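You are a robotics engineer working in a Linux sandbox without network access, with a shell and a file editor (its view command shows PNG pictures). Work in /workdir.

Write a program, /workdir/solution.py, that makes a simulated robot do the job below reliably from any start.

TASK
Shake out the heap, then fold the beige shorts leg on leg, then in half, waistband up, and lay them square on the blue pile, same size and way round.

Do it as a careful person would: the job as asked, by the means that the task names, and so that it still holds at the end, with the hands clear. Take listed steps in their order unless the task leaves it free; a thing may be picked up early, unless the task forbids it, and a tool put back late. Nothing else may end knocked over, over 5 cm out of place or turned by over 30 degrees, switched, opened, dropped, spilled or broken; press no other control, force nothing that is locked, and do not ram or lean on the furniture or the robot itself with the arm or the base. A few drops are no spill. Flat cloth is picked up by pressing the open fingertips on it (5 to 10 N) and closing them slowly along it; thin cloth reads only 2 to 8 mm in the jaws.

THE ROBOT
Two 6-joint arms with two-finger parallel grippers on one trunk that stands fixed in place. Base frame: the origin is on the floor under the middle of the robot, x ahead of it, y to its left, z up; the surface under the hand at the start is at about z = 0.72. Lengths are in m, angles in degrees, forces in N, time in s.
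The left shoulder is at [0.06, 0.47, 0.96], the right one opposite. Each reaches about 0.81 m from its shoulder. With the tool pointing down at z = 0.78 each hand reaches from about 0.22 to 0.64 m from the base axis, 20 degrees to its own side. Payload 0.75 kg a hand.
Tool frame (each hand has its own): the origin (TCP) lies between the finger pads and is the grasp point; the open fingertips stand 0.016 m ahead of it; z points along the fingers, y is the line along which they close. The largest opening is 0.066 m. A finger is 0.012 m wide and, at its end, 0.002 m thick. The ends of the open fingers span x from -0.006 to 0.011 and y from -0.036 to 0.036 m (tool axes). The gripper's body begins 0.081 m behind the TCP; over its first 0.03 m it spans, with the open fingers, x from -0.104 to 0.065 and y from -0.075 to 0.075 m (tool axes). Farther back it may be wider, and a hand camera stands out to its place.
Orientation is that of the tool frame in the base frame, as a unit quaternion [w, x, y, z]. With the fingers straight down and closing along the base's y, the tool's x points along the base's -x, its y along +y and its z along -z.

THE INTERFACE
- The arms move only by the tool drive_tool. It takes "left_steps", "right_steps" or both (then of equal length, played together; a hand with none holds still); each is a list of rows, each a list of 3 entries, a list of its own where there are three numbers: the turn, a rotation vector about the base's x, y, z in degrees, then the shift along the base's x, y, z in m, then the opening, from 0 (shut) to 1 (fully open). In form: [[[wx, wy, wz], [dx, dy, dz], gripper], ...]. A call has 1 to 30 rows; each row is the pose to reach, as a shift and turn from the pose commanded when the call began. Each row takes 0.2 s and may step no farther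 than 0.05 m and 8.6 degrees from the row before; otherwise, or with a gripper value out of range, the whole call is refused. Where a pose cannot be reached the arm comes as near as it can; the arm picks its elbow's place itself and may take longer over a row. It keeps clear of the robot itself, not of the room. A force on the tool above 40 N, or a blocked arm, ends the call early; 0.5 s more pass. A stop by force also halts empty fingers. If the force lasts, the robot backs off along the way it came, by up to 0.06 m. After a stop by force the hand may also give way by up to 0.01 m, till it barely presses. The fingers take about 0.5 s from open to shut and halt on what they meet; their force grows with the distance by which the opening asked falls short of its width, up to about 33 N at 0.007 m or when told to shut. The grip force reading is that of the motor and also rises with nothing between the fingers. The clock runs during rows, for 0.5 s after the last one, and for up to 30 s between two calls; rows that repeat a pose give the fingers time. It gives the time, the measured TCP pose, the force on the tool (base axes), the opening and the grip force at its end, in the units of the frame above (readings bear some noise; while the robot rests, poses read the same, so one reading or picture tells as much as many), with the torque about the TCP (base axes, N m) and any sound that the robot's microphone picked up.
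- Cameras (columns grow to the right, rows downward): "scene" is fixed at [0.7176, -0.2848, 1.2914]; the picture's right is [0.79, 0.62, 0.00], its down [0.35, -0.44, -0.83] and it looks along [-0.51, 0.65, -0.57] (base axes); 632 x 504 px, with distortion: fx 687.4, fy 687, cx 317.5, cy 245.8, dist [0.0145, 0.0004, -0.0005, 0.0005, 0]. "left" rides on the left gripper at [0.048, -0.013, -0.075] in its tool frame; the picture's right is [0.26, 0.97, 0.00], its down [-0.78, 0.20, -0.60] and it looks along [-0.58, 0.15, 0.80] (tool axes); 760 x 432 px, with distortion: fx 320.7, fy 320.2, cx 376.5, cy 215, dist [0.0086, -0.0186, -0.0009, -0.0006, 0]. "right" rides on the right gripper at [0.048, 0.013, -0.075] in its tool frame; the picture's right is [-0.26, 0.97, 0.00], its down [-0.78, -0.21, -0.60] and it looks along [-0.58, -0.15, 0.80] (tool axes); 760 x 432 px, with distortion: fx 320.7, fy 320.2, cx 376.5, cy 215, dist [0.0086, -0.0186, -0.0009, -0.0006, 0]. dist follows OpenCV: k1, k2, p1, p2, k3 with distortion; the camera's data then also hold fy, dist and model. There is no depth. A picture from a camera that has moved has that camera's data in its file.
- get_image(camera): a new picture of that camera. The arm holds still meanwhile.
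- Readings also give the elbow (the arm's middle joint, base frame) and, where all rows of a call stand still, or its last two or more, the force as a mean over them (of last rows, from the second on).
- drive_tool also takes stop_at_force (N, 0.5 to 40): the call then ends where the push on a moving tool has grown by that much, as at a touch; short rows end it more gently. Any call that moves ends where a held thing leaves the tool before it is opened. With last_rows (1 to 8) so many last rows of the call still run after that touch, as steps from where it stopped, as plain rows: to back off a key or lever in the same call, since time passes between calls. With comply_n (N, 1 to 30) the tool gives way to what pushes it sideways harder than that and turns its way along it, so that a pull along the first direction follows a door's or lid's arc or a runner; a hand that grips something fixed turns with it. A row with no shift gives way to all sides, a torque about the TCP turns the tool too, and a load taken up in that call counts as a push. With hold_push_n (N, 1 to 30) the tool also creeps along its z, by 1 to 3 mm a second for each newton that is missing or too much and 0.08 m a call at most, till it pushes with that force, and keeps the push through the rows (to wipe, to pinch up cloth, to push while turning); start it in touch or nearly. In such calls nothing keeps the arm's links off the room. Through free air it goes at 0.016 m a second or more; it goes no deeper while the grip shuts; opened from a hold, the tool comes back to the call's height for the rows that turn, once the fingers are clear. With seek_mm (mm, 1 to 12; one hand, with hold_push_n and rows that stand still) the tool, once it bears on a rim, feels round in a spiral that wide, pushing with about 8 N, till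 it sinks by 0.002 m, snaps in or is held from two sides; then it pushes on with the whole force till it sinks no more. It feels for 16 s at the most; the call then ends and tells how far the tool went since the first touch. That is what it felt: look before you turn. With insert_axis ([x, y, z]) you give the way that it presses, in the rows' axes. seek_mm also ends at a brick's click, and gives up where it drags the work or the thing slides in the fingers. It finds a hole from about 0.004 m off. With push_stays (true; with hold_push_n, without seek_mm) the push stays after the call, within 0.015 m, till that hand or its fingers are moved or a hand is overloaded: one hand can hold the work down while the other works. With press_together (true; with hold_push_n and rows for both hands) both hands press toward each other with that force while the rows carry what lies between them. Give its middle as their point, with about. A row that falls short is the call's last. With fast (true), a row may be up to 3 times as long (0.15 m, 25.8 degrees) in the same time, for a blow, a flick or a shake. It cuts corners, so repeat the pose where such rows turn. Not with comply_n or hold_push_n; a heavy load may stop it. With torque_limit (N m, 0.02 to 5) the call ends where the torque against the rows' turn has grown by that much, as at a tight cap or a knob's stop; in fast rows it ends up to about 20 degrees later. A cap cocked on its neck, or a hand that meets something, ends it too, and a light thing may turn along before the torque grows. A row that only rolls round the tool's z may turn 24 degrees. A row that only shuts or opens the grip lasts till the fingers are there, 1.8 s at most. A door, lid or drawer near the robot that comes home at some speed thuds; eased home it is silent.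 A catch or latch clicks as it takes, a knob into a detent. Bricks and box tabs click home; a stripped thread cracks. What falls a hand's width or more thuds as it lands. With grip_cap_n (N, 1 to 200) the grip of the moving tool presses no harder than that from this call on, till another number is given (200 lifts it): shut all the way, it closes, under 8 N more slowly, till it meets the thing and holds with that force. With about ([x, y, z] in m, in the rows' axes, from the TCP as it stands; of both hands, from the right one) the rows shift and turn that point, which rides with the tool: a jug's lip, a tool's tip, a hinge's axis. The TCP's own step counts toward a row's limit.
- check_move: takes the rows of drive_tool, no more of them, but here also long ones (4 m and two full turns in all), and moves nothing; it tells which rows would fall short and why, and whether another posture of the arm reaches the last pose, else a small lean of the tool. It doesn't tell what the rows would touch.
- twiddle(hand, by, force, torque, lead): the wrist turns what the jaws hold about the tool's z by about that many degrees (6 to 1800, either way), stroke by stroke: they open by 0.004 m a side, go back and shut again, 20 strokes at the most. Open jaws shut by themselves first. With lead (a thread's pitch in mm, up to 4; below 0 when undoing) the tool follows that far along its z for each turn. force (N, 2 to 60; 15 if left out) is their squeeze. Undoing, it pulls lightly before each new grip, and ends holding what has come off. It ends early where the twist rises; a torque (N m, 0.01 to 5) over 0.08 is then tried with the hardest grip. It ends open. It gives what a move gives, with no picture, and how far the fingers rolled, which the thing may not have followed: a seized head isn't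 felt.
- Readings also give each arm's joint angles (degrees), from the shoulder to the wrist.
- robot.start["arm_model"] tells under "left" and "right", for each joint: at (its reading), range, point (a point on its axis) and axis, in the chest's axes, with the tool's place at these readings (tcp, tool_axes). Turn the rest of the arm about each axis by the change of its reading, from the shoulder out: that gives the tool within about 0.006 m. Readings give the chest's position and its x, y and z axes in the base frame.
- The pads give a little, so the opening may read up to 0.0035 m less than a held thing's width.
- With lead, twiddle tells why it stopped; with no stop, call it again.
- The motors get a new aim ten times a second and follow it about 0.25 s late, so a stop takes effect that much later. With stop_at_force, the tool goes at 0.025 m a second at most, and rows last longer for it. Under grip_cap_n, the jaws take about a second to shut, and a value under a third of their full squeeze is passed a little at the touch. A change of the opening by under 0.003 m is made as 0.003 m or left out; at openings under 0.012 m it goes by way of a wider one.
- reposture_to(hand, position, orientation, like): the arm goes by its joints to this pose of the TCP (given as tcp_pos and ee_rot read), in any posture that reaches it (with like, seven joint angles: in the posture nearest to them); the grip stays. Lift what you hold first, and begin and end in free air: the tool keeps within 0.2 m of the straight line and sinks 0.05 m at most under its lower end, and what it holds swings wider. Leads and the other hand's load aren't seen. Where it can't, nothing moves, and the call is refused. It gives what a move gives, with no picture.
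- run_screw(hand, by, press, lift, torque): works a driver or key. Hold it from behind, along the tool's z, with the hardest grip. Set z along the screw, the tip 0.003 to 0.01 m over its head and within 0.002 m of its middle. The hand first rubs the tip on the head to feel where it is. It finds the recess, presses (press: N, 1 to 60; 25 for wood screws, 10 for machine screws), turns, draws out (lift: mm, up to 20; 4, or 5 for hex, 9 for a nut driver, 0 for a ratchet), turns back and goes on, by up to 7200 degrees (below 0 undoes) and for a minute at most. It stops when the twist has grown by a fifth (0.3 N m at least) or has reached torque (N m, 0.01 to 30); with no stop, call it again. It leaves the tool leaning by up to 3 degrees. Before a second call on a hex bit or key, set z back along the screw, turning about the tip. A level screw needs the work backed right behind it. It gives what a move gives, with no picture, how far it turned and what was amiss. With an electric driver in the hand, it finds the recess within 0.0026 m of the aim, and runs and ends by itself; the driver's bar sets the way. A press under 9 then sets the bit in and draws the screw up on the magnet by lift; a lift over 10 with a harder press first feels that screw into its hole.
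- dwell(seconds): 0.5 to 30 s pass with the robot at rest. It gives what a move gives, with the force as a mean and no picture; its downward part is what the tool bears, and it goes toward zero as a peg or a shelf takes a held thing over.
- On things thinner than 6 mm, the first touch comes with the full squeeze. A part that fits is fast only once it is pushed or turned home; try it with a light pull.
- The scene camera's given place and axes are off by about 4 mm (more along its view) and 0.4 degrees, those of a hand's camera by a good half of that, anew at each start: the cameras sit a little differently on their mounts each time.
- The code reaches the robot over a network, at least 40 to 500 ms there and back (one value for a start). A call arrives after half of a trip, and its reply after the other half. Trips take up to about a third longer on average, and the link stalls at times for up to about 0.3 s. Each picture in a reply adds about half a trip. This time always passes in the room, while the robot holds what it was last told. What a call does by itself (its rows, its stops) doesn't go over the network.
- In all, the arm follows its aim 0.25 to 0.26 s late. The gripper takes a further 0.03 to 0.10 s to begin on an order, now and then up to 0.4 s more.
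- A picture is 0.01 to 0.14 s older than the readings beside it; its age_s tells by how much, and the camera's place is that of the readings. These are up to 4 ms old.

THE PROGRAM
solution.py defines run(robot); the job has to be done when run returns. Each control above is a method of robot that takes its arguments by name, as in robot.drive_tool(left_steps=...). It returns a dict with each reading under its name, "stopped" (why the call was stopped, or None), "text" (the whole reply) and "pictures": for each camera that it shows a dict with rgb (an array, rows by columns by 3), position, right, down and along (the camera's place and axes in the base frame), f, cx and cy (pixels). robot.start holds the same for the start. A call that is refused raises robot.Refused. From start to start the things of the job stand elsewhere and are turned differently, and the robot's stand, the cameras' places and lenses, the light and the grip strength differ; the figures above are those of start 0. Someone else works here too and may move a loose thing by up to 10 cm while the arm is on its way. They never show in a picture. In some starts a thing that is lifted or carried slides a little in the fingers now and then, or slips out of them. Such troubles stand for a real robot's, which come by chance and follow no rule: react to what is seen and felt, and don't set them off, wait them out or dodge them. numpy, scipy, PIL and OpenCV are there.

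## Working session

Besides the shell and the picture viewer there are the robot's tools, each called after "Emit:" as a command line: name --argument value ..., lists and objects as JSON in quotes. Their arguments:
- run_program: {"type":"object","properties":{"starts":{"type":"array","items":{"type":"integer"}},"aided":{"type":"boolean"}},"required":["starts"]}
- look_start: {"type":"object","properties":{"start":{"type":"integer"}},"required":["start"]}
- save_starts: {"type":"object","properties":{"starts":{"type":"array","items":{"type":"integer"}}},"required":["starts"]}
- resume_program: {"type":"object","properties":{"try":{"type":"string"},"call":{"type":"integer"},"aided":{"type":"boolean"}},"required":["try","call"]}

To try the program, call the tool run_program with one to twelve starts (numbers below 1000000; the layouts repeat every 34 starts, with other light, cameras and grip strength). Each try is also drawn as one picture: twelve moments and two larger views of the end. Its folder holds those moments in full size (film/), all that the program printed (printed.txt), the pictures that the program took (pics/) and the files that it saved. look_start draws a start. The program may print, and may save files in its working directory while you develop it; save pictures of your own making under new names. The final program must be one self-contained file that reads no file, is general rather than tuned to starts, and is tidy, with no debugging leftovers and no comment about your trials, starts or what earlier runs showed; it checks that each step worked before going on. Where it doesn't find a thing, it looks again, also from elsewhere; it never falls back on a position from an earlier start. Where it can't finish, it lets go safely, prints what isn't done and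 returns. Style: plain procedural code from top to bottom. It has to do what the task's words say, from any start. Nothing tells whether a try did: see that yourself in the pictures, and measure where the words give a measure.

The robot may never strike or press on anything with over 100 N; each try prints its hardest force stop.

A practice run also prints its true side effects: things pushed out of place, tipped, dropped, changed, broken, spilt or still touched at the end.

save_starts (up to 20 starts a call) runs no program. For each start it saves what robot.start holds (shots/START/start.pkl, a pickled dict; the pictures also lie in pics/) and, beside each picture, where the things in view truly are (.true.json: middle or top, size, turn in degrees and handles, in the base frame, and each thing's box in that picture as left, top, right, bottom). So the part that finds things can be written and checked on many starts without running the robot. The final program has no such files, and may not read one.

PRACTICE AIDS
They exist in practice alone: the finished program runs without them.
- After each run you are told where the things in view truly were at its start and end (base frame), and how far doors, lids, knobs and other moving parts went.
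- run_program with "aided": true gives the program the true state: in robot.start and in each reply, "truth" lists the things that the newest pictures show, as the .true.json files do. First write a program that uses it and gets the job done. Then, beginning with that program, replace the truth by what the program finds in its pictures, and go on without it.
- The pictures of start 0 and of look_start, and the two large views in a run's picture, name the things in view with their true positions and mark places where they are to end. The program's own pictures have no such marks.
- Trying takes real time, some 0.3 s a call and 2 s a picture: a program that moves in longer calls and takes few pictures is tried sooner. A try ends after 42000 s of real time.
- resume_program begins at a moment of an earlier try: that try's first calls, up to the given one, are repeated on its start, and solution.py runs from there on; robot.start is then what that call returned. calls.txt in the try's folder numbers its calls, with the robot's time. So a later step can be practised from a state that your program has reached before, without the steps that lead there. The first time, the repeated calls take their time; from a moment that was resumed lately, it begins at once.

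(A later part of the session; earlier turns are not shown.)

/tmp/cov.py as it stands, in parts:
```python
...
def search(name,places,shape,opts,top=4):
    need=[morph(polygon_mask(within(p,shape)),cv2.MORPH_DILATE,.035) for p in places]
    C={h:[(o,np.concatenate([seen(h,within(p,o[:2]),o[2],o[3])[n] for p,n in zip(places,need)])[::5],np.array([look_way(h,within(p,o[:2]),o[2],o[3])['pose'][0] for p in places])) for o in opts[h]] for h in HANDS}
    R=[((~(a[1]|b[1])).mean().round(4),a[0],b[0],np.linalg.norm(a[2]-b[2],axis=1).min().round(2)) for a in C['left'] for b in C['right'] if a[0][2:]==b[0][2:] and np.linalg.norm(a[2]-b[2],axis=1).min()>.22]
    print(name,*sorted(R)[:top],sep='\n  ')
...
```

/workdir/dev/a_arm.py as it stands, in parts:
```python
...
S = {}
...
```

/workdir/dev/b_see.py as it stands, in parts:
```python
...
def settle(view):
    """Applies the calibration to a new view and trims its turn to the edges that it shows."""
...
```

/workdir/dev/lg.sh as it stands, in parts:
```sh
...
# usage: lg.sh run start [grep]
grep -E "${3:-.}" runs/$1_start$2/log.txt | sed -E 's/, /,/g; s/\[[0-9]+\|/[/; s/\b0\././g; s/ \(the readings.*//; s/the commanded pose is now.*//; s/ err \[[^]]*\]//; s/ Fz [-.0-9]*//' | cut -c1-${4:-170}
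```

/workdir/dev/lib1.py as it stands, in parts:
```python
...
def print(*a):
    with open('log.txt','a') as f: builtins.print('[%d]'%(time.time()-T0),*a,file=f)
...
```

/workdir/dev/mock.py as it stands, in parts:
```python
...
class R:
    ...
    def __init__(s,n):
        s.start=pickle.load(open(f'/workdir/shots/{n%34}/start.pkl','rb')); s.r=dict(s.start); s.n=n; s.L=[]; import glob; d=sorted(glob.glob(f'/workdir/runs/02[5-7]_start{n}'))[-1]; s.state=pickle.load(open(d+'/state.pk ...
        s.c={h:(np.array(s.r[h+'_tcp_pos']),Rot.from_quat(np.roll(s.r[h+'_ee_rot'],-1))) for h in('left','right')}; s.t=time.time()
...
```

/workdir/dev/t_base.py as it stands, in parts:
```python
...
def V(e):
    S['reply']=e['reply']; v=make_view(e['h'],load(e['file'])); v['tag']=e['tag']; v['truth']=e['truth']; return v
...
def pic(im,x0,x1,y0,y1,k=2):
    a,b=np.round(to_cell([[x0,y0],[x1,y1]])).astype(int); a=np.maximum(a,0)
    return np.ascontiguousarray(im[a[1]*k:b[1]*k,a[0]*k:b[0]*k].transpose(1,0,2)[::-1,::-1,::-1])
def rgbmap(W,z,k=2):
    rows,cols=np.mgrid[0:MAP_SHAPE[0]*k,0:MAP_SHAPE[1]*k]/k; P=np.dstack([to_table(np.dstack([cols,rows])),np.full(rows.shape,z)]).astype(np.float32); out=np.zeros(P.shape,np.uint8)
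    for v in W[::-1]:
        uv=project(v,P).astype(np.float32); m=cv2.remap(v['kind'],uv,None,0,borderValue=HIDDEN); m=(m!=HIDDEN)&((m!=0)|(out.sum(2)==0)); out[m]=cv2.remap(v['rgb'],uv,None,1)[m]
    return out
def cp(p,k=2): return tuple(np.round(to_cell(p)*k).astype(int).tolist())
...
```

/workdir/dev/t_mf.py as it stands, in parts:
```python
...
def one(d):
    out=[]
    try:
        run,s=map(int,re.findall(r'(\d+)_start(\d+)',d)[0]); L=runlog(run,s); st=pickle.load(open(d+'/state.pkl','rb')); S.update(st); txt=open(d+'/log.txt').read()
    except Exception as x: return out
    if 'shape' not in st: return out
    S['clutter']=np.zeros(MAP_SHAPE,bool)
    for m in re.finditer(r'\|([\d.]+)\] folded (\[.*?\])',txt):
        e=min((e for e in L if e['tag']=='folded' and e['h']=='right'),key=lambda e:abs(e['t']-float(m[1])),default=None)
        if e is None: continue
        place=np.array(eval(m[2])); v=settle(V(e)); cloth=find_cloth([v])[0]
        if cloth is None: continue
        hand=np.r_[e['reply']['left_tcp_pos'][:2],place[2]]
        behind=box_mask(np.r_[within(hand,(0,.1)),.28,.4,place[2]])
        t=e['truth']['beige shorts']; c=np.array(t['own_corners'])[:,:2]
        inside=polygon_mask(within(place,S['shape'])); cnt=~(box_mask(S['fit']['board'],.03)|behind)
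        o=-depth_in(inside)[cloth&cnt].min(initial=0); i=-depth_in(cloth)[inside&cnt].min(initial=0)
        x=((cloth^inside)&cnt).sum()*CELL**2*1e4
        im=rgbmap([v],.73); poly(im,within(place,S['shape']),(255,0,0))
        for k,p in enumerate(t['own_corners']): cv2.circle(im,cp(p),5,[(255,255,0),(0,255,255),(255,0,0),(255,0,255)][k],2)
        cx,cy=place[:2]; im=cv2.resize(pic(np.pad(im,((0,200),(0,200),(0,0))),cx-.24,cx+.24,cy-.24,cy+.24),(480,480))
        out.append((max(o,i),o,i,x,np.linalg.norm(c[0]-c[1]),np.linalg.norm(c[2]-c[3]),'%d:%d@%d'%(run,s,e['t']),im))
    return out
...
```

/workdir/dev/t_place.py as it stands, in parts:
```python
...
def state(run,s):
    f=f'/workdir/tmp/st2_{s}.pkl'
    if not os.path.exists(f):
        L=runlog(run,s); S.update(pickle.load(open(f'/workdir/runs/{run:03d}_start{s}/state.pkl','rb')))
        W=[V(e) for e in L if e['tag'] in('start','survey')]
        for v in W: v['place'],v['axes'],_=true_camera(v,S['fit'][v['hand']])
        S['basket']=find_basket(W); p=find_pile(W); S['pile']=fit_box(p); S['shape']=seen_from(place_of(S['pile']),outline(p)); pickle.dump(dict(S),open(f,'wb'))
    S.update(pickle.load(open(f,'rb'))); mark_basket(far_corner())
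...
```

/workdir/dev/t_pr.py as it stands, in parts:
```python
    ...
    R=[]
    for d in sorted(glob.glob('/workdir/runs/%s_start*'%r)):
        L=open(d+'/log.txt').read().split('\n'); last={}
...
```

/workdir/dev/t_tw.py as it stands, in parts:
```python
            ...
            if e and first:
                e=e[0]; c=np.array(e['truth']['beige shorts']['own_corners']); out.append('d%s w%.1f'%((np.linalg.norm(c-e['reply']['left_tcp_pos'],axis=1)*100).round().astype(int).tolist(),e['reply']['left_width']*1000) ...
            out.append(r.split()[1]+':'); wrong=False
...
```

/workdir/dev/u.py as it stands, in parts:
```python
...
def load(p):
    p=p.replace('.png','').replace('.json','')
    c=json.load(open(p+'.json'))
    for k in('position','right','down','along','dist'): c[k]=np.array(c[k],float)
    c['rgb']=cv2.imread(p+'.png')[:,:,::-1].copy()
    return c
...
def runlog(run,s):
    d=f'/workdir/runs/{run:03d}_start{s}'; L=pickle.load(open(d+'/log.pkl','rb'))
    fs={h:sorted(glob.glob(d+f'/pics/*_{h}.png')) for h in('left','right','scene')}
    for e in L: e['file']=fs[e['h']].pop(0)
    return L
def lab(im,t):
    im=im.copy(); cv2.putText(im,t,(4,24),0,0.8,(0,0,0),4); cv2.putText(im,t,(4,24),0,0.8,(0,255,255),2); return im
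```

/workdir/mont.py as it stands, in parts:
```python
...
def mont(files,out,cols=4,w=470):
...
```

View /workdir/tmp/a.png

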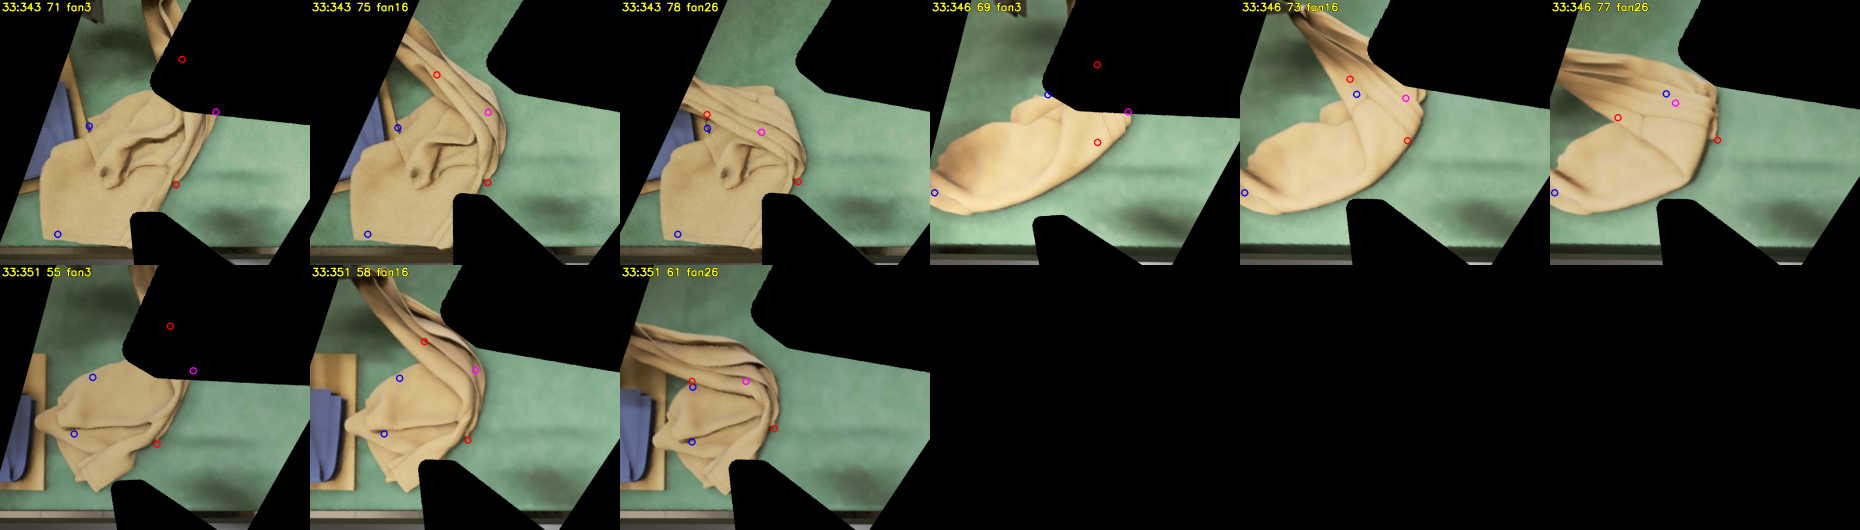

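```bash
cd /workdir/dev; grep -E "TRUTH heap" ../runs/033_start351/log.txt | head -3 | cut -c1-200; grep -E "TRUTH heap" ../runs/033_start343/log.txt | head -3 | cut -c1-200; python3 - <<'EOF'
from t_base import *
ims=[]
for s,t0 in ((351,77),(343,97),(346,95),(340,297),(342,201),(345,270),(346,344),(361,266)):
    d='/workdir/runs/033_start%d'%s; L=runlog(33,s); S.update(pickle.load(open(d+'/state.pkl','rb')))
    F=[e for e in L if e['tag']=='heap' and e['t']>t0-2][:2]
    im=rgbmap([settle(V(e)) for e in F][:1],.728); t=F[-1]['truth']['beige shorts']
    for p,col in zip(t['own_corners']+[t['neck']],[(0,0,255),(0,255,255),(255,0,0),(255,255,0),(255,0,255)]): cv2.circle(im,cp(p),5,col,2)
    ims.append(lab(pic(im,.2,.8,-.3,.35),'%d %.0f'%(s,F[0]['t'])))
mont(ims,'/workdir/tmp/a.png',4,460)
EOF
```

```text
[34|29.5]   TRUTH heap [[0.403, 0.141, 0.721], [0.412, 0.011, 0.721], [0.517, 0.013, 0.726], [0.542, 0.161, 0.722]] neck [0.469, 0.055, 0.721] top 0.835 open 0.18  
[501|78.9]   TRUTH heap [[0.665, 0.03, 0.721], [0.366, -0.061, 0.721], [0.65, -0.097, 0.725], [0.335, -0.017, 0.736]] neck [0.527, -0.056, 0.759] top 0.784 open 0.26  
[637|96.7]   TRUTH heap [[0.664, 0.029, 0.721], [0.353, -0.058, 0.721], [0.634, -0.104, 0.724], [0.325, -0.004, 0.735]] neck [0.513, -0.057, 0.759] top 0.784 open 0.27  
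[40|41.0]   TRUTH heap [[0.403, -0.009, 0.721], [0.412, -0.139, 0.721], [0.517, -0.137, 0.726], [0.542, 0.011, 0.722]] neck [0.469, -0.095, 0.721] top 0.835 open 0.18  
[662|102.2]   TRUTH heap [[0.526, 0.049, 0.721], [0.383, -0.012, 0.721], [0.616, -0.116, 0.724], [0.322, -0.038, 0.737]] neck [0.51, -0.076, 0.764] top 0.797 open 0.24  
[846|125.8]   TRUTH heap [[0.501, 0.048, 0.721], [0.348, -0.012, 0.721], [0.59, -0.119, 0.725], [0.295, -0.04, 0.736]] neck [0.485, -0.079, 0.763] top 0.795 open 0.24  
```

View /workdir/tmp/a.png

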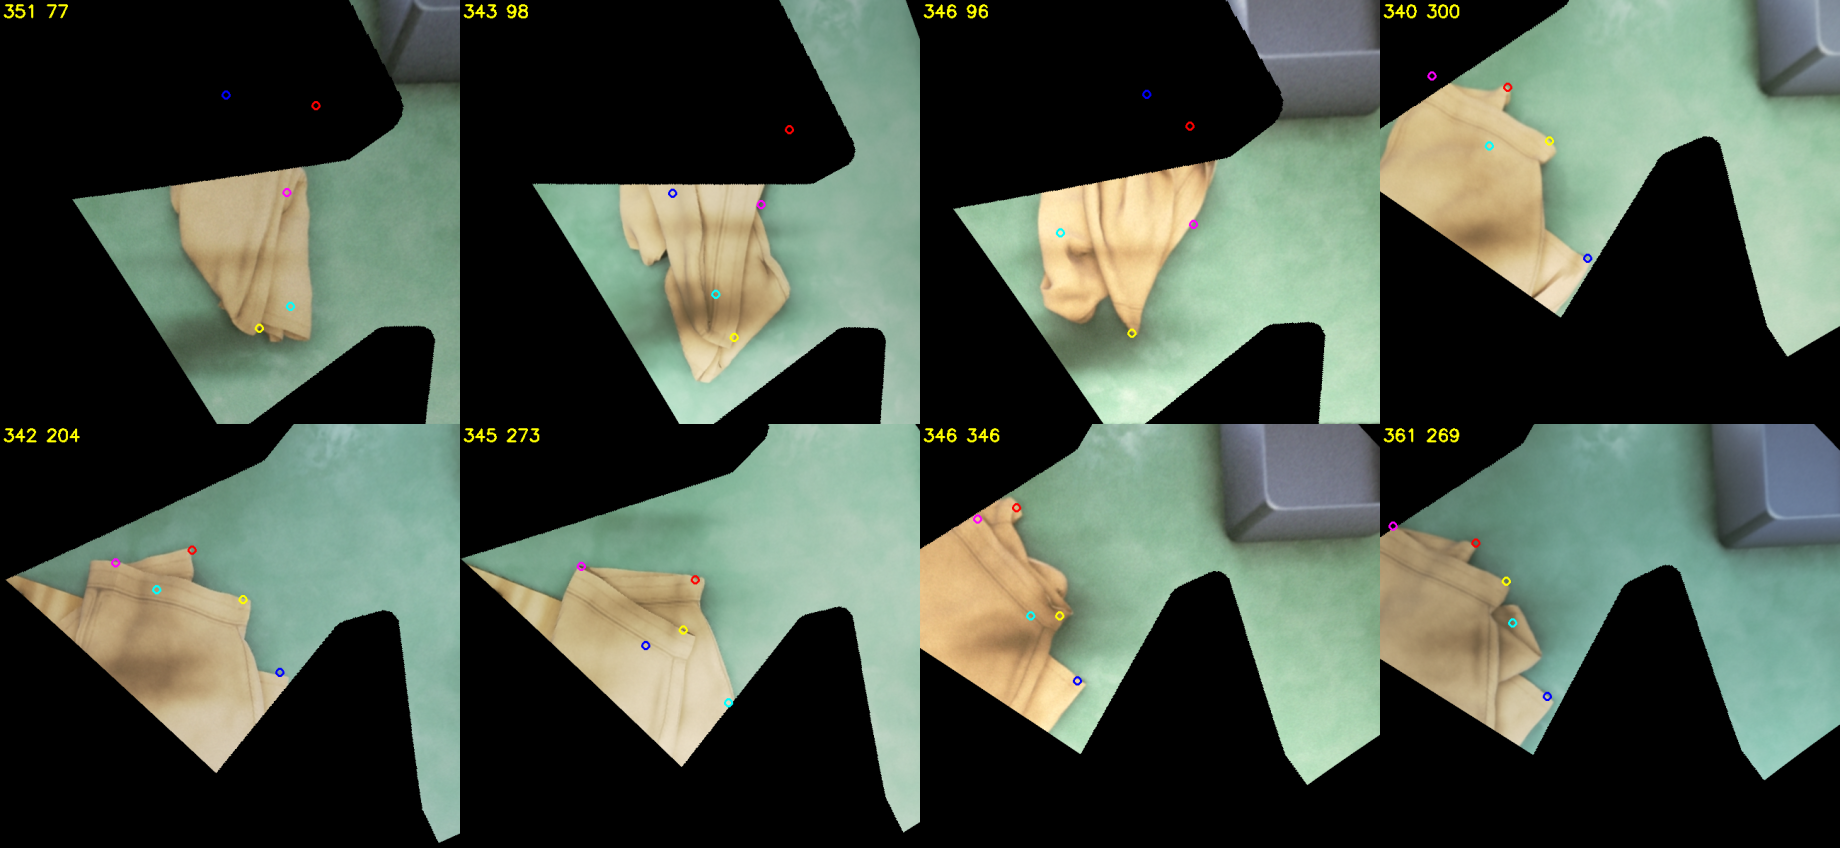

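```bash
cd /workdir/dev; cat e28.py; python3 - <<'EOF'
from t_base import *
import re
ims=[]
for d in sorted(glob.glob('/workdir/runs/032_start*')):
    s=int(d.split('start')[1]); L=runlog(32,s); S.update(pickle.load(open(d+'/state.pkl','rb')))
    F=[e for e in L if e['tag'].startswith('fan') and e['h']=='right']
    print(s,[(e['tag'],round(e['t'])) for e in F])
    F=[e for e in F if e['t']>100][:2]
    for e in F:
        im=rgbmap([settle(V(e))],.728); t=e['truth']['beige shorts']
        for p,col in zip(t['own_corners']+[t['neck']],[(0,0,255),(0,255,255),(255,0,0),(255,255,0),(255,0,255)]): cv2.circle(im,cp(p),6,col,2)
        ims.append(lab(pic(im,.18,.68,-.15,.45),'%d %.0f %s'%(s,e['t'],e['tag'])))
mont(ims,'/workdir/tmp/a.png',6,320)
EOF
```

```text
DEV_END=470
def variant(v):
    return {'FROM_RIGHT':v%3==0}
class DevStop(Exception): pass
_record=record
def record(*a):
    _record(*a)
    LOG[-1]['exp']=D.get('exp')
    if S['reply']['time_s']>DEV_END and not globals().get('MOCK'): raise DevStop
def fan_trial(tw,block):
    goal = np.array([max(0.33, S['near'] + 0.14), min(0.05, box_corners(S['fit']['board'])[:, 1].min() - 0.24)])
    shear = np.array([[1, max(0.05 - goal[1], 0) / 0.55], [0, 1]])
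    over_pile = PILE_HEIGHT * (goal[1] < 0.05)
    here, twist = S['left'][0], -inverse('left', *S['left'][:2])[0][5]
    S['tip'], S['middle'] = None, goal + [0.1, 0.08]
    D['exp']=(block,tw); note('TRIAL',block,tw)
    move({'left': [dangle(here[:2], here[2] + 0.1, 0.05, twist, 0), dangle(goal + [0.055, 0.05], 1.41 + over_pile, 0.08, tw)],
          'right': [way(), rest_way('right')]})
    if not shake(['left'], 2):
        return False
    snap('scene','hang')
    move({'left': [dangle(goal + offset @ shear, z + share * over_pile, step, tw) for offset, z, share, step in FAN_TRACK]})
    for offset, aim, height in PEELING[:2]:
        move({'left': [dangle(goal + offset @ shear, 0.875, 0.04, tw)]})
        if not holds(['left']):
            return False
        tag('fan%d' % (100 * offset[1]))
        cloth, bare = find_cloth(look({'right': goal + aim}, height))
        if cloth is not None: note('FOUND',len(far_corners(cloth, bare, goal)))
    return True
def fold_and_stack():
    note('PASS',0)
    if not (take_first_corner() and take_second_corner()): note('FIRST FAILED'); put_down()
    else:
        ends=lay_flat(True)
        tag('flat'); cloth, bare = find_cloth(look({h: S['middle'] + [0.01, 0.16 * SIDE[h]] for h in HANDS}, 0.58))
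        left,right=waist_ends(cloth,*ends); across, down = unit(left - right), towards(heading(left - right) - 90)
        note('flat',left,right,float(np.linalg.norm(left-right)),float(coverage(bare,left,right)))
        S['tip']=(right,unit(-across-down)) if FROM_RIGHT else (left,unit(across-down))
    rng=np.random.default_rng(D['v'])
    for block in range(2):
        note('PASS',block+1)
        if take_first_corner():
            for tw in rng.permutation([-145,-80,-15,50,115]):
                if not fan_trial(int(tw),block): break
        put_down()
_run=run
def run(robot):
    try: _run(robot)
    except DevStop: print('dev stop')
307 [('fan3', 63), ('fan3', 137), ('fan16', 140), ('fan3', 158), ('fan16', 161), ('fan3', 179), ('fan16', 182), ('fan3', 200), ('fan16', 204), ('fan3', 223), ('fan16', 226), ('fan3', 341), ('fan16', 345), ('fan3', 363), ('fan16', 367), ('fan3', 384), ('fan16', 387), ('fan3', 405), ('fan16', 408), ('fan3', 426), ('fan16', 430)]
309 [('fan3', 98), ('fan3', 164), ('fan16', 167), ('fan3', 184), ('fan16', 186), ('fan3', 203), ('fan16', 206), ('fan3', 223), ('fan16', 226), ('fan3', 247), ('fan16', 250), ('fan3', 303), ('fan16', 306), ('fan3', 324), ('fan16', 326), ('fan3', 344), ('fan16', 346), ('fan3', 363), ('fan16', 366), ('fan3', 383), ('fan16', 386)]
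314 [('fan3', 61), ('fan3', 130), ('fan16', 134), ('fan3', 156), ('fan16', 159), ('fan3', 176), ('fan16', 179), ('fan3', 196), ('fan16', 199), ('fan3', 216), ('fan16', 219)]
318 [('fan3', 72), ('fan3', 145), ('fan16', 149), ('fan3', 169), ('fan16', 173), ('fan3', 191), ('fan16', 195), ('fan3', 214), ('fan16', 218), ('fan3', 243), ('fan16', 247), ('fan3', 328), ('fan16', 332), ('fan3', 357), ('fan16', 361), ('fan3', 380), ('fan16', 384), ('fan3', 403), ('fan16', 407), ('fan3', 427), ('fan16', 431)]
324 [('fan3', 59), ('fan16', 62), ('fan3', 128), ('fan16', 132), ('fan3', 149), ('fan16', 152), ('fan3', 169), ('fan16', 172), ('fan3', 189), ('fan16', 192), ('fan3', 214), ('fan16', 217), ('fan3', 271), ('fan16', 274), ('fan3', 291), ('fan16', 294), ('fan3', 311), ('fan16', 314), ('fan3', 331), ('fan16', 334), ('fan3', 351), ('fan16', 354)]
325 [('fan3', 64), ('fan3', 132), ('fan16', 136), ('fan3', 153), ('fan16', 156), ('fan3', 179), ('fan16', 183), ('fan3', 201), ('fan16', 205), ('fan3', 223), ('fan16', 226), ('fan3', 302), ('fan16', 305), ('fan3', 323), ('fan16', 327), ('fan3', 350), ('fan16', 353), ('fan3', 372), ('fan16', 375), ('fan3', 393), ('fan16', 396)]
329 [('fan3', 58), ('fan16', 61), ('fan26', 64), ('fan3', 133), ('fan16', 136), ('fan3', 153), ('fan16', 156), ('fan3', 173), ('fan16', 176), ('fan3', 193), ('fan16', 196), ('fan3', 213), ('fan16', 216), ('fan3', 289), ('fan16', 292), ('fan3', 309), ('fan16', 312), ('fan3', 328), ('fan16', 332), ('fan3', 348), ('fan16', 351), ('fan3', 372), ('fan16', 375)]
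331 [('fan3', 59), ('fan3', 124), ('fan16', 128), ('fan3', 148), ('fan16', 151), ('fan3', 168), ('fan16', 172), ('fan3', 189), ('fan16', 192), ('fan3', 210), ('fan16', 213), ('fan3', 287), ('fan16', 290)]
333 [('fan3', 73), ('fan16', 77), ('fan26', 81), ('fan3', 161), ('fan16', 165), ('fan3', 185), ('fan16', 189), ('fan3', 208), ('fan16', 213), ('fan3', 232), ('fan16', 236), ('fan3', 263), ('fan16', 267), ('fan3', 391), ('fan16', 395), ('fan3', 415), ('fan16', 419), ('fan3', 439), ('fan16', 443), ('fan3', 469), ('fan16', 473)]
334 [('fan3', 102), ('fan3', 165), ('fan16', 168), ('fan3', 185), ('fan16', 188), ('fan3', 212), ('fan16', 217), ('fan3', 235), ('fan16', 238), ('fan3', 255), ('fan16', 258), ('fan3', 359), ('fan16', 364), ('fan3', 381), ('fan16', 384), ('fan3', 400), ('fan16', 403), ('fan3', 420), ('fan16', 422), ('fan3', 439), ('fan16', 442)]
336 [('fan3', 58), ('fan3', 124), ('fan16', 126), ('fan3', 143), ('fan16', 146), ('fan3', 162), ('fan16', 165), ('fan3', 189), ('fan16', 194), ('fan3', 211), ('fan16', 214), ('fan3', 314), ('fan16', 317), ('fan3', 341), ('fan16', 346), ('fan3', 363), ('fan16', 366), ('fan3', 383), ('fan16', 386), ('fan3', 402), ('fan16', 405)]
337 [('fan3', 59), ('fan3', 124), ('fan16', 128), ('fan3', 144), ('fan16', 147), ('fan3', 164), ('fan16', 167), ('fan3', 184), ('fan16', 187), ('fan3', 208), ('fan16', 211), ('fan3', 260), ('fan16', 264), ('fan3', 281), ('fan16', 284), ('fan3', 302), ('fan16', 305), ('fan3', 322), ('fan16', 325), ('fan3', 342), ('fan16', 345)]
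```

View /workdir/tmp/a.png

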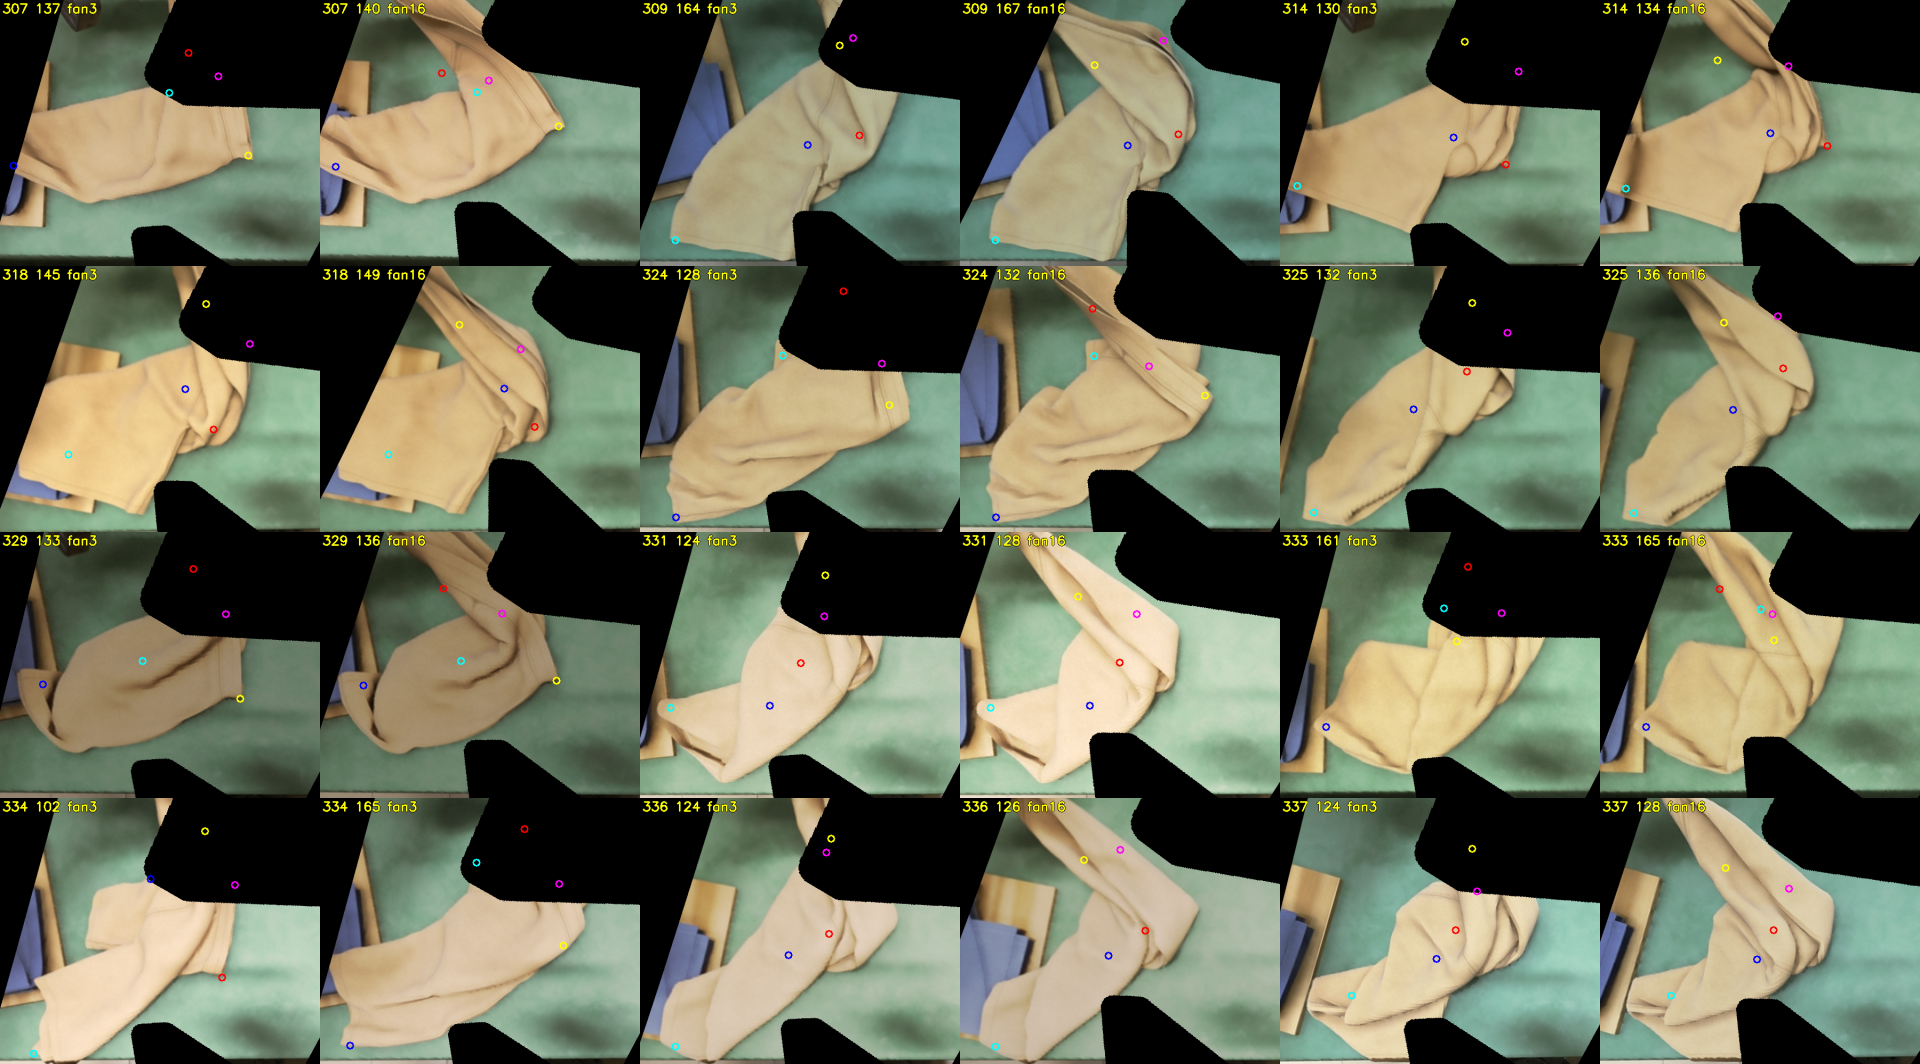

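```bash
cd /workdir/dev; for s in 369 357; do sed -n '/\] folded/,$p' ../runs/033_start$s/log.txt | grep -vE "TRUTH|towed" | head -16 | sed -E 's/^\[[0-9]+\|/[/' | cut -c1-190; done; echo; grep -l REGRIP ../runs/0{27,28,29,30}_start*/log.txt | while read f; do echo $f | cut -d/ -f3; sed -n '/REGRIP/,$p' $f | grep -E "low|lift|stacked|STOPPED" | head -5 | sed -E 's/^\[[0-9]+\|/[/' | cut -c1-110; done; grep -c "FOUND [1-9]" ../runs/032_start*/log.txt | cut -d/ -f3,4 | tr '\n' ' '
```

```text
[337.5] folded [0.476, 0.27, -34.0] grip [-0.071, 0.097] [0.027000000700354576, 0.014000000432133675]
[337.5] REGRIP
[346.5] stacked [0.018, -0.349, -52.179] 0.498 [0.457, 0.618, 0.752]
[352.3] low left [0.414, 0.445, 0.786] err [-4, 5, 25] r [1.9, -2.2, -0.4] Fz 4.4 w 65.5 g 0.1
[354.3] STOPPED stopped in row 4 (left hand): the force on the tool passed its limit at 48 N (the readings are from after the stop); the commanded pose is now the measured one  [2]
[357.1] press left [0.416, 0.445, 0.767] err [1, 0, 0] r [0.4, -0.2, -0.1] Fz 14.1 w 65.8 g 1.1
[359.2] shut left [0.434, 0.437, 0.768] err [-1, 5, 0] r [-0.2, 0.0, -0.1] Fz 6.4 w 0.0 g 24.3
[361.0] lift left [0.43, 0.433, 0.802] err [-6, 1, -10] r [-1.3, 0.6, 0.2] Fz -7.5 w 0.0 g 23.4
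[369.9] stacked [0.016, -0.351, -52.179] 0.499 [0.457, 0.618, 0.752]
[375.6] low left [0.416, 0.438, 0.764] err [0, 0, 3] r [0.5, 0.1, 0.6] Fz 4.5 w 66.1 g 0.0
[378.3] press left [0.418, 0.437, 0.746] err [2, -1, -2] r [0.6, -0.2, 0.2] Fz 12.8 w 66.1 g 0.2
[381.0] shut left [0.432, 0.427, 0.745] err [-4, 2, -2] r [-0.7, 0.3, -0.3] Fz 1.9 w 1.8 g 33.2
[382.8] lift left [0.428, 0.426, 0.78] err [-8, 2, -11] r [-1.8, 0.8, -0.4] Fz -9.0 w 2.1 g 13.9
[409.2] stacked [0.007, -0.008, 0.42] 0.011 [0.496, 0.609, 0.752]
[409.2] RESULT None
[413.3] basket [0.813, -0.24, 1.319] [[0.817, -0.245, 0.765], 2.0]
[226.0] folded [0.45, 0.055, -9.0] grip [-0.079, 0.082] [0.02800000086426735, 0.02800000086426735]
[226.0] REGRIP
[233.7] stacked [0.056, -0.332, 0.944] 0.315 [0.387, 0.389, 0.752]
[238.8] low left [0.333, 0.2, 0.757] err [0, -4, -4] r [0.1, -1.2, 0.0] Fz 3.9 w 66.1 g 0.0
[241.2] press left [0.333, 0.202, 0.739] err [1, -2, -9] r [0.6, 0.1, 0.0] Fz 10.2 w 65.8 g 0.0
[243.1] shut left [0.353, 0.2, 0.739] err [-4, 1, 0] r [-0.1, -0.3, 0.1] Fz 4.1 w 2.2 g 6.2
[244.7] lift left [0.353, 0.204, 0.775] err [-4, 5, -9] r [-0.9, -0.9, 0.1] Fz -7.6 w 2.0 g 14.8
[264.6] stacked [0.002, -0.013, 2.129] 0.018 [0.386, 0.39, 0.752]
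[264.6] RESULT None
[268.0] basket [0.826, -0.444, 1.178] [[0.822, -0.446, 0.765], 1.0]
[282.1] basket [0.653, -0.385, 24.444] [[0.657, -0.389, 0.765], 23.0]

030_start242
[207.8] stacked [0.074, -0.367, -20.182] 0.424 [0.394, 0.459, 0.752]
[213.5] low left [0.377, 0.24, 0.764] err [4, -5, 3] r [0.7, -1.7, -0.1] Fz 3.6 w 65.9 g 0.0
[220.0] lift left [0.392, 0.239, 0.776] err [-4, 2, -11] r [-1.0, -0.1, -0.1] Fz -8.8 w 6.9 g 14.5
[243.3] stacked [-0.001, -0.004, 0.074] 0.004 [0.394, 0.459, 0.752]
030_start243
[276.5] stacked [-0.001, -0.329, 3.251] 0.312 [0.441, 0.371, 0.752]
[282.6] low left [0.353, 0.193, 0.762] err [2, -2, 1] r [-0.2, -1.2, -0.3] Fz 3.7 w 66.1 g 0.0
[289.1] lift left [0.367, 0.192, 0.77] err [-8, 4, -14] r [-1.8, -0.7, 0.3] Fz -7.9 w 3.0 g 13.6
[314.8] stacked [0.009, -0.006, 5.314] 0.024 [0.441, 0.372, 0.752]
030_start247
[222.2] stacked [0.03, -0.351, -23.462] 0.416 [0.46, 0.416, 0.752]
[228.0] low left [0.391, 0.21, 0.775] err [3, -5, 14] r [0.1, -1.9, 0.1] Fz 4.4 w 65.5 g 0.1
[234.2] lift left [0.408, 0.212, 0.775] err [-4, 4, -13] r [-1.1, -0.3, 0.1] Fz -7.9 w 4.4 g 13.4
[259.4] stacked [0.008, -0.003, 1.652] 0.012 [0.459, 0.417, 0.752]
030_start248
[261.3] stacked [0.062, -0.338, -12.0] 0.369 [0.421, 0.46, 0.752]
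[267.5] low left [0.371, 0.27, 0.758] err [0, -2, -3] r [-0.0, -0.6, 0.2] Fz 3.8 w 66.1 g 0.0
[273.9] lift left [0.388, 0.269, 0.775] err [-7, 2, -10] r [-1.2, -0.9, -0.1] Fz -8.0 w 3.8 g 13.8
[300.0] stacked [-0.002, -0.005, -0.2] 0.005 [0.421, 0.461, 0.752]
030_start253
[202.2] stacked [0.028, -0.362, -60.778] 0.542 [0.458, 0.563, 0.752]
[207.1] low left [0.46, 0.372, 0.775] err [2, -6, 14] r [0.1, -1.2, 0.2] Fz 3.7 w 65.9 g 0.1
[212.8] lift left [0.47, 0.366, 0.777] err [-7, 4, -16] r [-1.7, 0.6, -0.2] Fz -8.6 w 5.4 g 14.4
[234.9] stacked [0.01, -0.002, 0.054] 0.009 [0.459, 0.563, 0.752]
030_start254
[245.7] stacked [0.004, -0.379, -51.724] 0.533 [0.488, 0.567, 0.752]
[251.8] low left [0.461, 0.362, 0.763] err [4, -4, 2] r [-0.2, -1.6, -0.3] Fz 5.1 w 66.0 g 0.1
[258.5] lift left [0.469, 0.352, 0.771] err [-7, 2, -14] r [-1.6, 0.8, 0.1] Fz -8.4 w 4.4 g 14.8
[287.9] stacked [0.01, -0.003, 0.584] 0.011 [0.487, 0.568, 0.752]
030_start262
[200.9] stacked [0.013, -0.377, -33.494] 0.476 [0.476, 0.476, 0.752]
[206.7] low left [0.442, 0.268, 0.763] err [7, -4, 2] r [0.2, -1.3, -0.5] Fz 4.8 w 66.0 g 0.1
[213.4] lift left [0.45, 0.261, 0.772] err [-5, 2, -14] r [-1.4, 0.3, 0.3] Fz -8.6 w 6.0 g 14.0
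[239.2] stacked [0.005, -0.002, 1.104] 0.008 [0.476, 0.477, 0.752]
032_start307/log.txt:8 032_start309/log.txt:10 032_start314/log.txt:6 032_start318/log.txt:9 032_start324/log.txt:10 032_start325/log.txt:3 032_start329/log.txt:13 032_start331/log.txt:0 032_start333/log.txt:5 032_start334/log.txt:12 032_start336/log.txt:7 032_start337/log.txt:3 
```

```bash
cd /workdir/dev; cat > t_ff.py <<'EOF'
from t_base import *
import re
for d in sorted(sum((glob.glob('/workdir/runs/%s_start*'%r) for r in sys.argv[1].split(',')),[])):
    try: txt=open(d+'/log.txt').read(); L=pickle.load(open(d+'/log.pkl','rb'))
    except Exception: continue
    F=[e for e in L if e['tag'].startswith('fan')]
    if not F: continue
    t0=F[0]['t']; F=[e for e in F if e['t']<t0+22]; tags=list(dict.fromkeys(e['tag'] for e in F))
    m=re.search(r'\|([\d.]+)\] flat \[.*\] \[.*\] (\S+) (\S+)',txt); ok=m and float(m[1])<t0+60
    c=np.array(F[0]['truth']['beige shorts']['own_corners']); n=np.array(F[0]['truth']['beige shorts']['neck']); h=np.array(F[0]['reply']['left_tcp_pos'])
    W=[e for e in L if e['tag']=='heap'][0]['truth']['beige shorts']; ori='A' if W['own_corners'][3][0]>W['centre'][0] else 'B'
    print(d.split('/')[-1].replace('_start',':'),ori,tags[-1][3:],(m[2]+'/'+m[3]) if ok else 'FAIL','%.0f'%(100*np.linalg.norm(c[2]-h)),'w%.1f'%(1000*F[0]['reply']['left_width']),end=' | ')
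EOF
python3 t_ff.py 025,026,027,028,029,030,031,032,033 | fold -w 200
```

```text
025:104 B 16 0.334/0.907 25 w3.0 | 025:107 A 26 FAIL 28 w2.9 | 025:108 B 3 0.377/0.97 27 w3.1 | 025:115 B 26 0.37/0.967 23 w2.7 | 025:119 B 3 0.342/0.924 30 w2.7 | 025:123 A 3 0.357/0.895 30 w4.5 | 02
5:131 A 3 0.37/0.881 30 w3.3 | 025:34 A 3 0.368/0.963 31 w3.0 | 025:35 B 3 0.367/0.956 31 w2.7 | 025:37 A 26 FAIL 31 w2.2 | 025:38 A 3 0.354/0.952 31 w3.0 | 025:50 B 3 0.376/0.974 30 w2.8 | 026:109 A 
26 0.338/0.835 34 w4.1 | 026:138 B 3 0.365/0.951 30 w3.1 | 026:141 A 3 0.354/0.907 28 w3.1 | 026:142 B 3 0.335/0.881 24 w2.7 | 026:153 B 3 0.374/0.958 30 w2.9 | 026:165 A 3 0.365/0.924 32 w3.0 | 026:4
6 A 26 0.372/0.962 24 w3.0 | 026:55 A 3 0.37/0.957 31 w3.1 | 026:71 A 3 0.371/0.904 30 w3.1 | 026:72 A 3 0.377/0.961 30 w3.0 | 026:88 A 3 0.364/0.942 28 w3.1 | 026:90 B 3 0.373/0.956 29 w3.0 | 027:181
 A 3 0.364/0.952 31 w2.9 | 027:185 B 3 0.366/0.954 28 w2.7 | 027:188 B 3 0.37/0.95 30 w2.6 | 027:189 A 3 0.371/0.953 29 w3.2 | 027:193 B 3 0.358/0.863 29 w2.8 | 027:194 A 3 0.364/0.922 31 w3.1 | 027:1
95 B 3 0.376/0.973 32 w2.7 | 027:198 A 3 0.358/0.91 31 w3.0 | 027:200 A 3 0.372/0.921 30 w3.2 | 027:202 B 3 0.367/0.935 26 w2.7 | 027:203 A 3 0.383/0.928 31 w3.1 | 028:204 A 3 0.369/0.924 31 w2.8 | 02
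8:205 B 3 0.37/0.958 32 w2.8 | 028:206 B 3 0.369/0.952 29 w2.9 | 028:207 A 16 0.379/0.968 27 w3.1 | 028:209 A 3 0.375/0.965 29 w3.1 | 028:210 B 26 FAIL 22 w2.6 | 028:211 A 3 0.359/0.887 30 w3.6 | 028:
217 B 3 0.372/0.961 28 w2.4 | 028:221 B 16 0.363/0.951 29 w2.8 | 028:224 A 3 0.349/0.901 27 w4.0 | 028:226 B 3 0.364/0.956 31 w3.0 | 028:233 A 16 0.35/0.847 27 w3.6 | 029:0 A 16 0.347/0.895 25 w4.0 | 
029:12 A 3 0.363/0.946 29 w3.0 | 029:13 B 16 0.339/0.899 23 w3.0 | 029:15 B 3 0.371/0.962 27 w2.7 | 029:17 B 3 0.37/0.938 30 w2.7 | 029:2 B 3 0.367/0.955 29 w3.0 | 029:3 A 3 0.379/0.961 27 w2.9 | 029:
5 A 16 0.363/0.942 28 w3.2 | 029:6 B 3 0.37/0.929 29 w2.9 | 029:7 A 3 0.348/0.892 29 w3.7 | 029:8 A 3 0.366/0.955 29 w3.4 | 029:9 A 3 0.376/0.951 30 w2.9 | 030:240 B 3 0.373/0.934 29 w3.0 | 030:242 A 
3 0.368/0.908 31 w3.2 | 030:243 A 3 0.37/0.956 29 w3.0 | 030:247 A 3 0.376/0.953 30 w3.0 | 030:248 B 3 0.368/0.956 30 w2.7 | 030:252 B 3 0.38/0.958 33 w2.7 | 030:253 B 3 0.352/0.937 28 w2.7 | 030:254 
B 26 0.375/0.918 26 w2.1 | 030:259 A 3 0.342/0.894 27 w3.5 | 030:262 A 3 0.377/0.925 31 w3.0 | 030:264 A 3 0.369/0.948 28 w3.0 | 030:271 A 3 0.372/0.884 30 w3.1 | 032:307 B 3 0.36/0.964 26 w2.9 | 032:
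309 A 3 0.373/0.95 26 w3.0 | 032:314 A 3 0.378/0.96 30 w3.2 | 032:318 A 3 0.37/0.964 29 w3.0 | 032:324 B 16 0.368/0.971 25 w2.8 | 032:325 A 3 0.372/0.904 28 w2.9 | 032:329 B 26 0.373/0.95 22 w2.9 | 03
2:331 B 3 0.367/0.951 32 w2.7 | 032:333 B 26 0.369/0.964 27 w2.7 | 032:334 A 3 0.36/0.895 30 w4.3 | 032:336 A 3 0.342/0.914 30 w3.0 | 032:337 B 3 0.37/0.95 32 w2.8 | 033:340 A 3 0.342/0.889 28 w3.5 | 
033:342 B 3 0.373/0.945 29 w2.6 | 033:343 A 26 FAIL 30 w3.0 | 033:345 A 3 0.37/0.955 29 w3.1 | 033:346 B 26 FAIL 22 w3.6 | 033:349 A 3 0.382/0.954 30 w2.7 | 033:351 A 26 FAIL 29 w3.1 | 033:354 B 3 0.3
64/0.946 33 w2.7 | 033:357 B 3 0.369/0.929 31 w2.8 | 033:361 A 3 0.343/0.881 30 w3.8 | 033:364 A 3 0.364/0.855 31 w2.9 | 033:369 A 3 0.353/0.902 29 w3.8 | 
```

```bash
cd /workdir/dev; python3 - <<'EOF'
from t_base import *
ims=[]
for r,s in ((25,107),(25,37),(28,210),(33,343),(33,346),(33,351)):
    d='/workdir/runs/%03d_start%d'%(r,s); L=runlog(r,s); S.update(pickle.load(open(d+'/state.pkl','rb')))
    F=[e for e in L if e['tag'].startswith('fan') and e['h']=='right']
    F=[next(e for e in F if e['tag']==t) for t in('fan3','fan16','fan26')]
    for e in F:
        im=rgbmap([settle(V(e))],.728); t=e['truth']['beige shorts']
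        im=cv2.resize(im,None,fx=1,fy=1)
        cv2.circle(im,cp(t['own_corners'][2]),3,(255,0,0),1); cv2.circle(im,cp(t['neck']),3,(255,0,255),1)
        ims.append(lab(cv2.resize(pic(im,.24,.56,-.07,.25),(480,480),interpolation=cv2.INTER_CUBIC),'%d:%d %s'%(r,s,e['tag'])))
mont(ims,'/workdir/tmp/a.png',6,325)
EOF
```

```text
Traceback (most recent call last):
  File "<stdin>", line 4, in <module>
  File "/workdir/dev/u.py", line 35, in runlog
    for e in L: e['file']=fs[e['h']].pop(0)
                          ~~~~~~~~~~~~~~^^^
IndexError: pop from empty list
```

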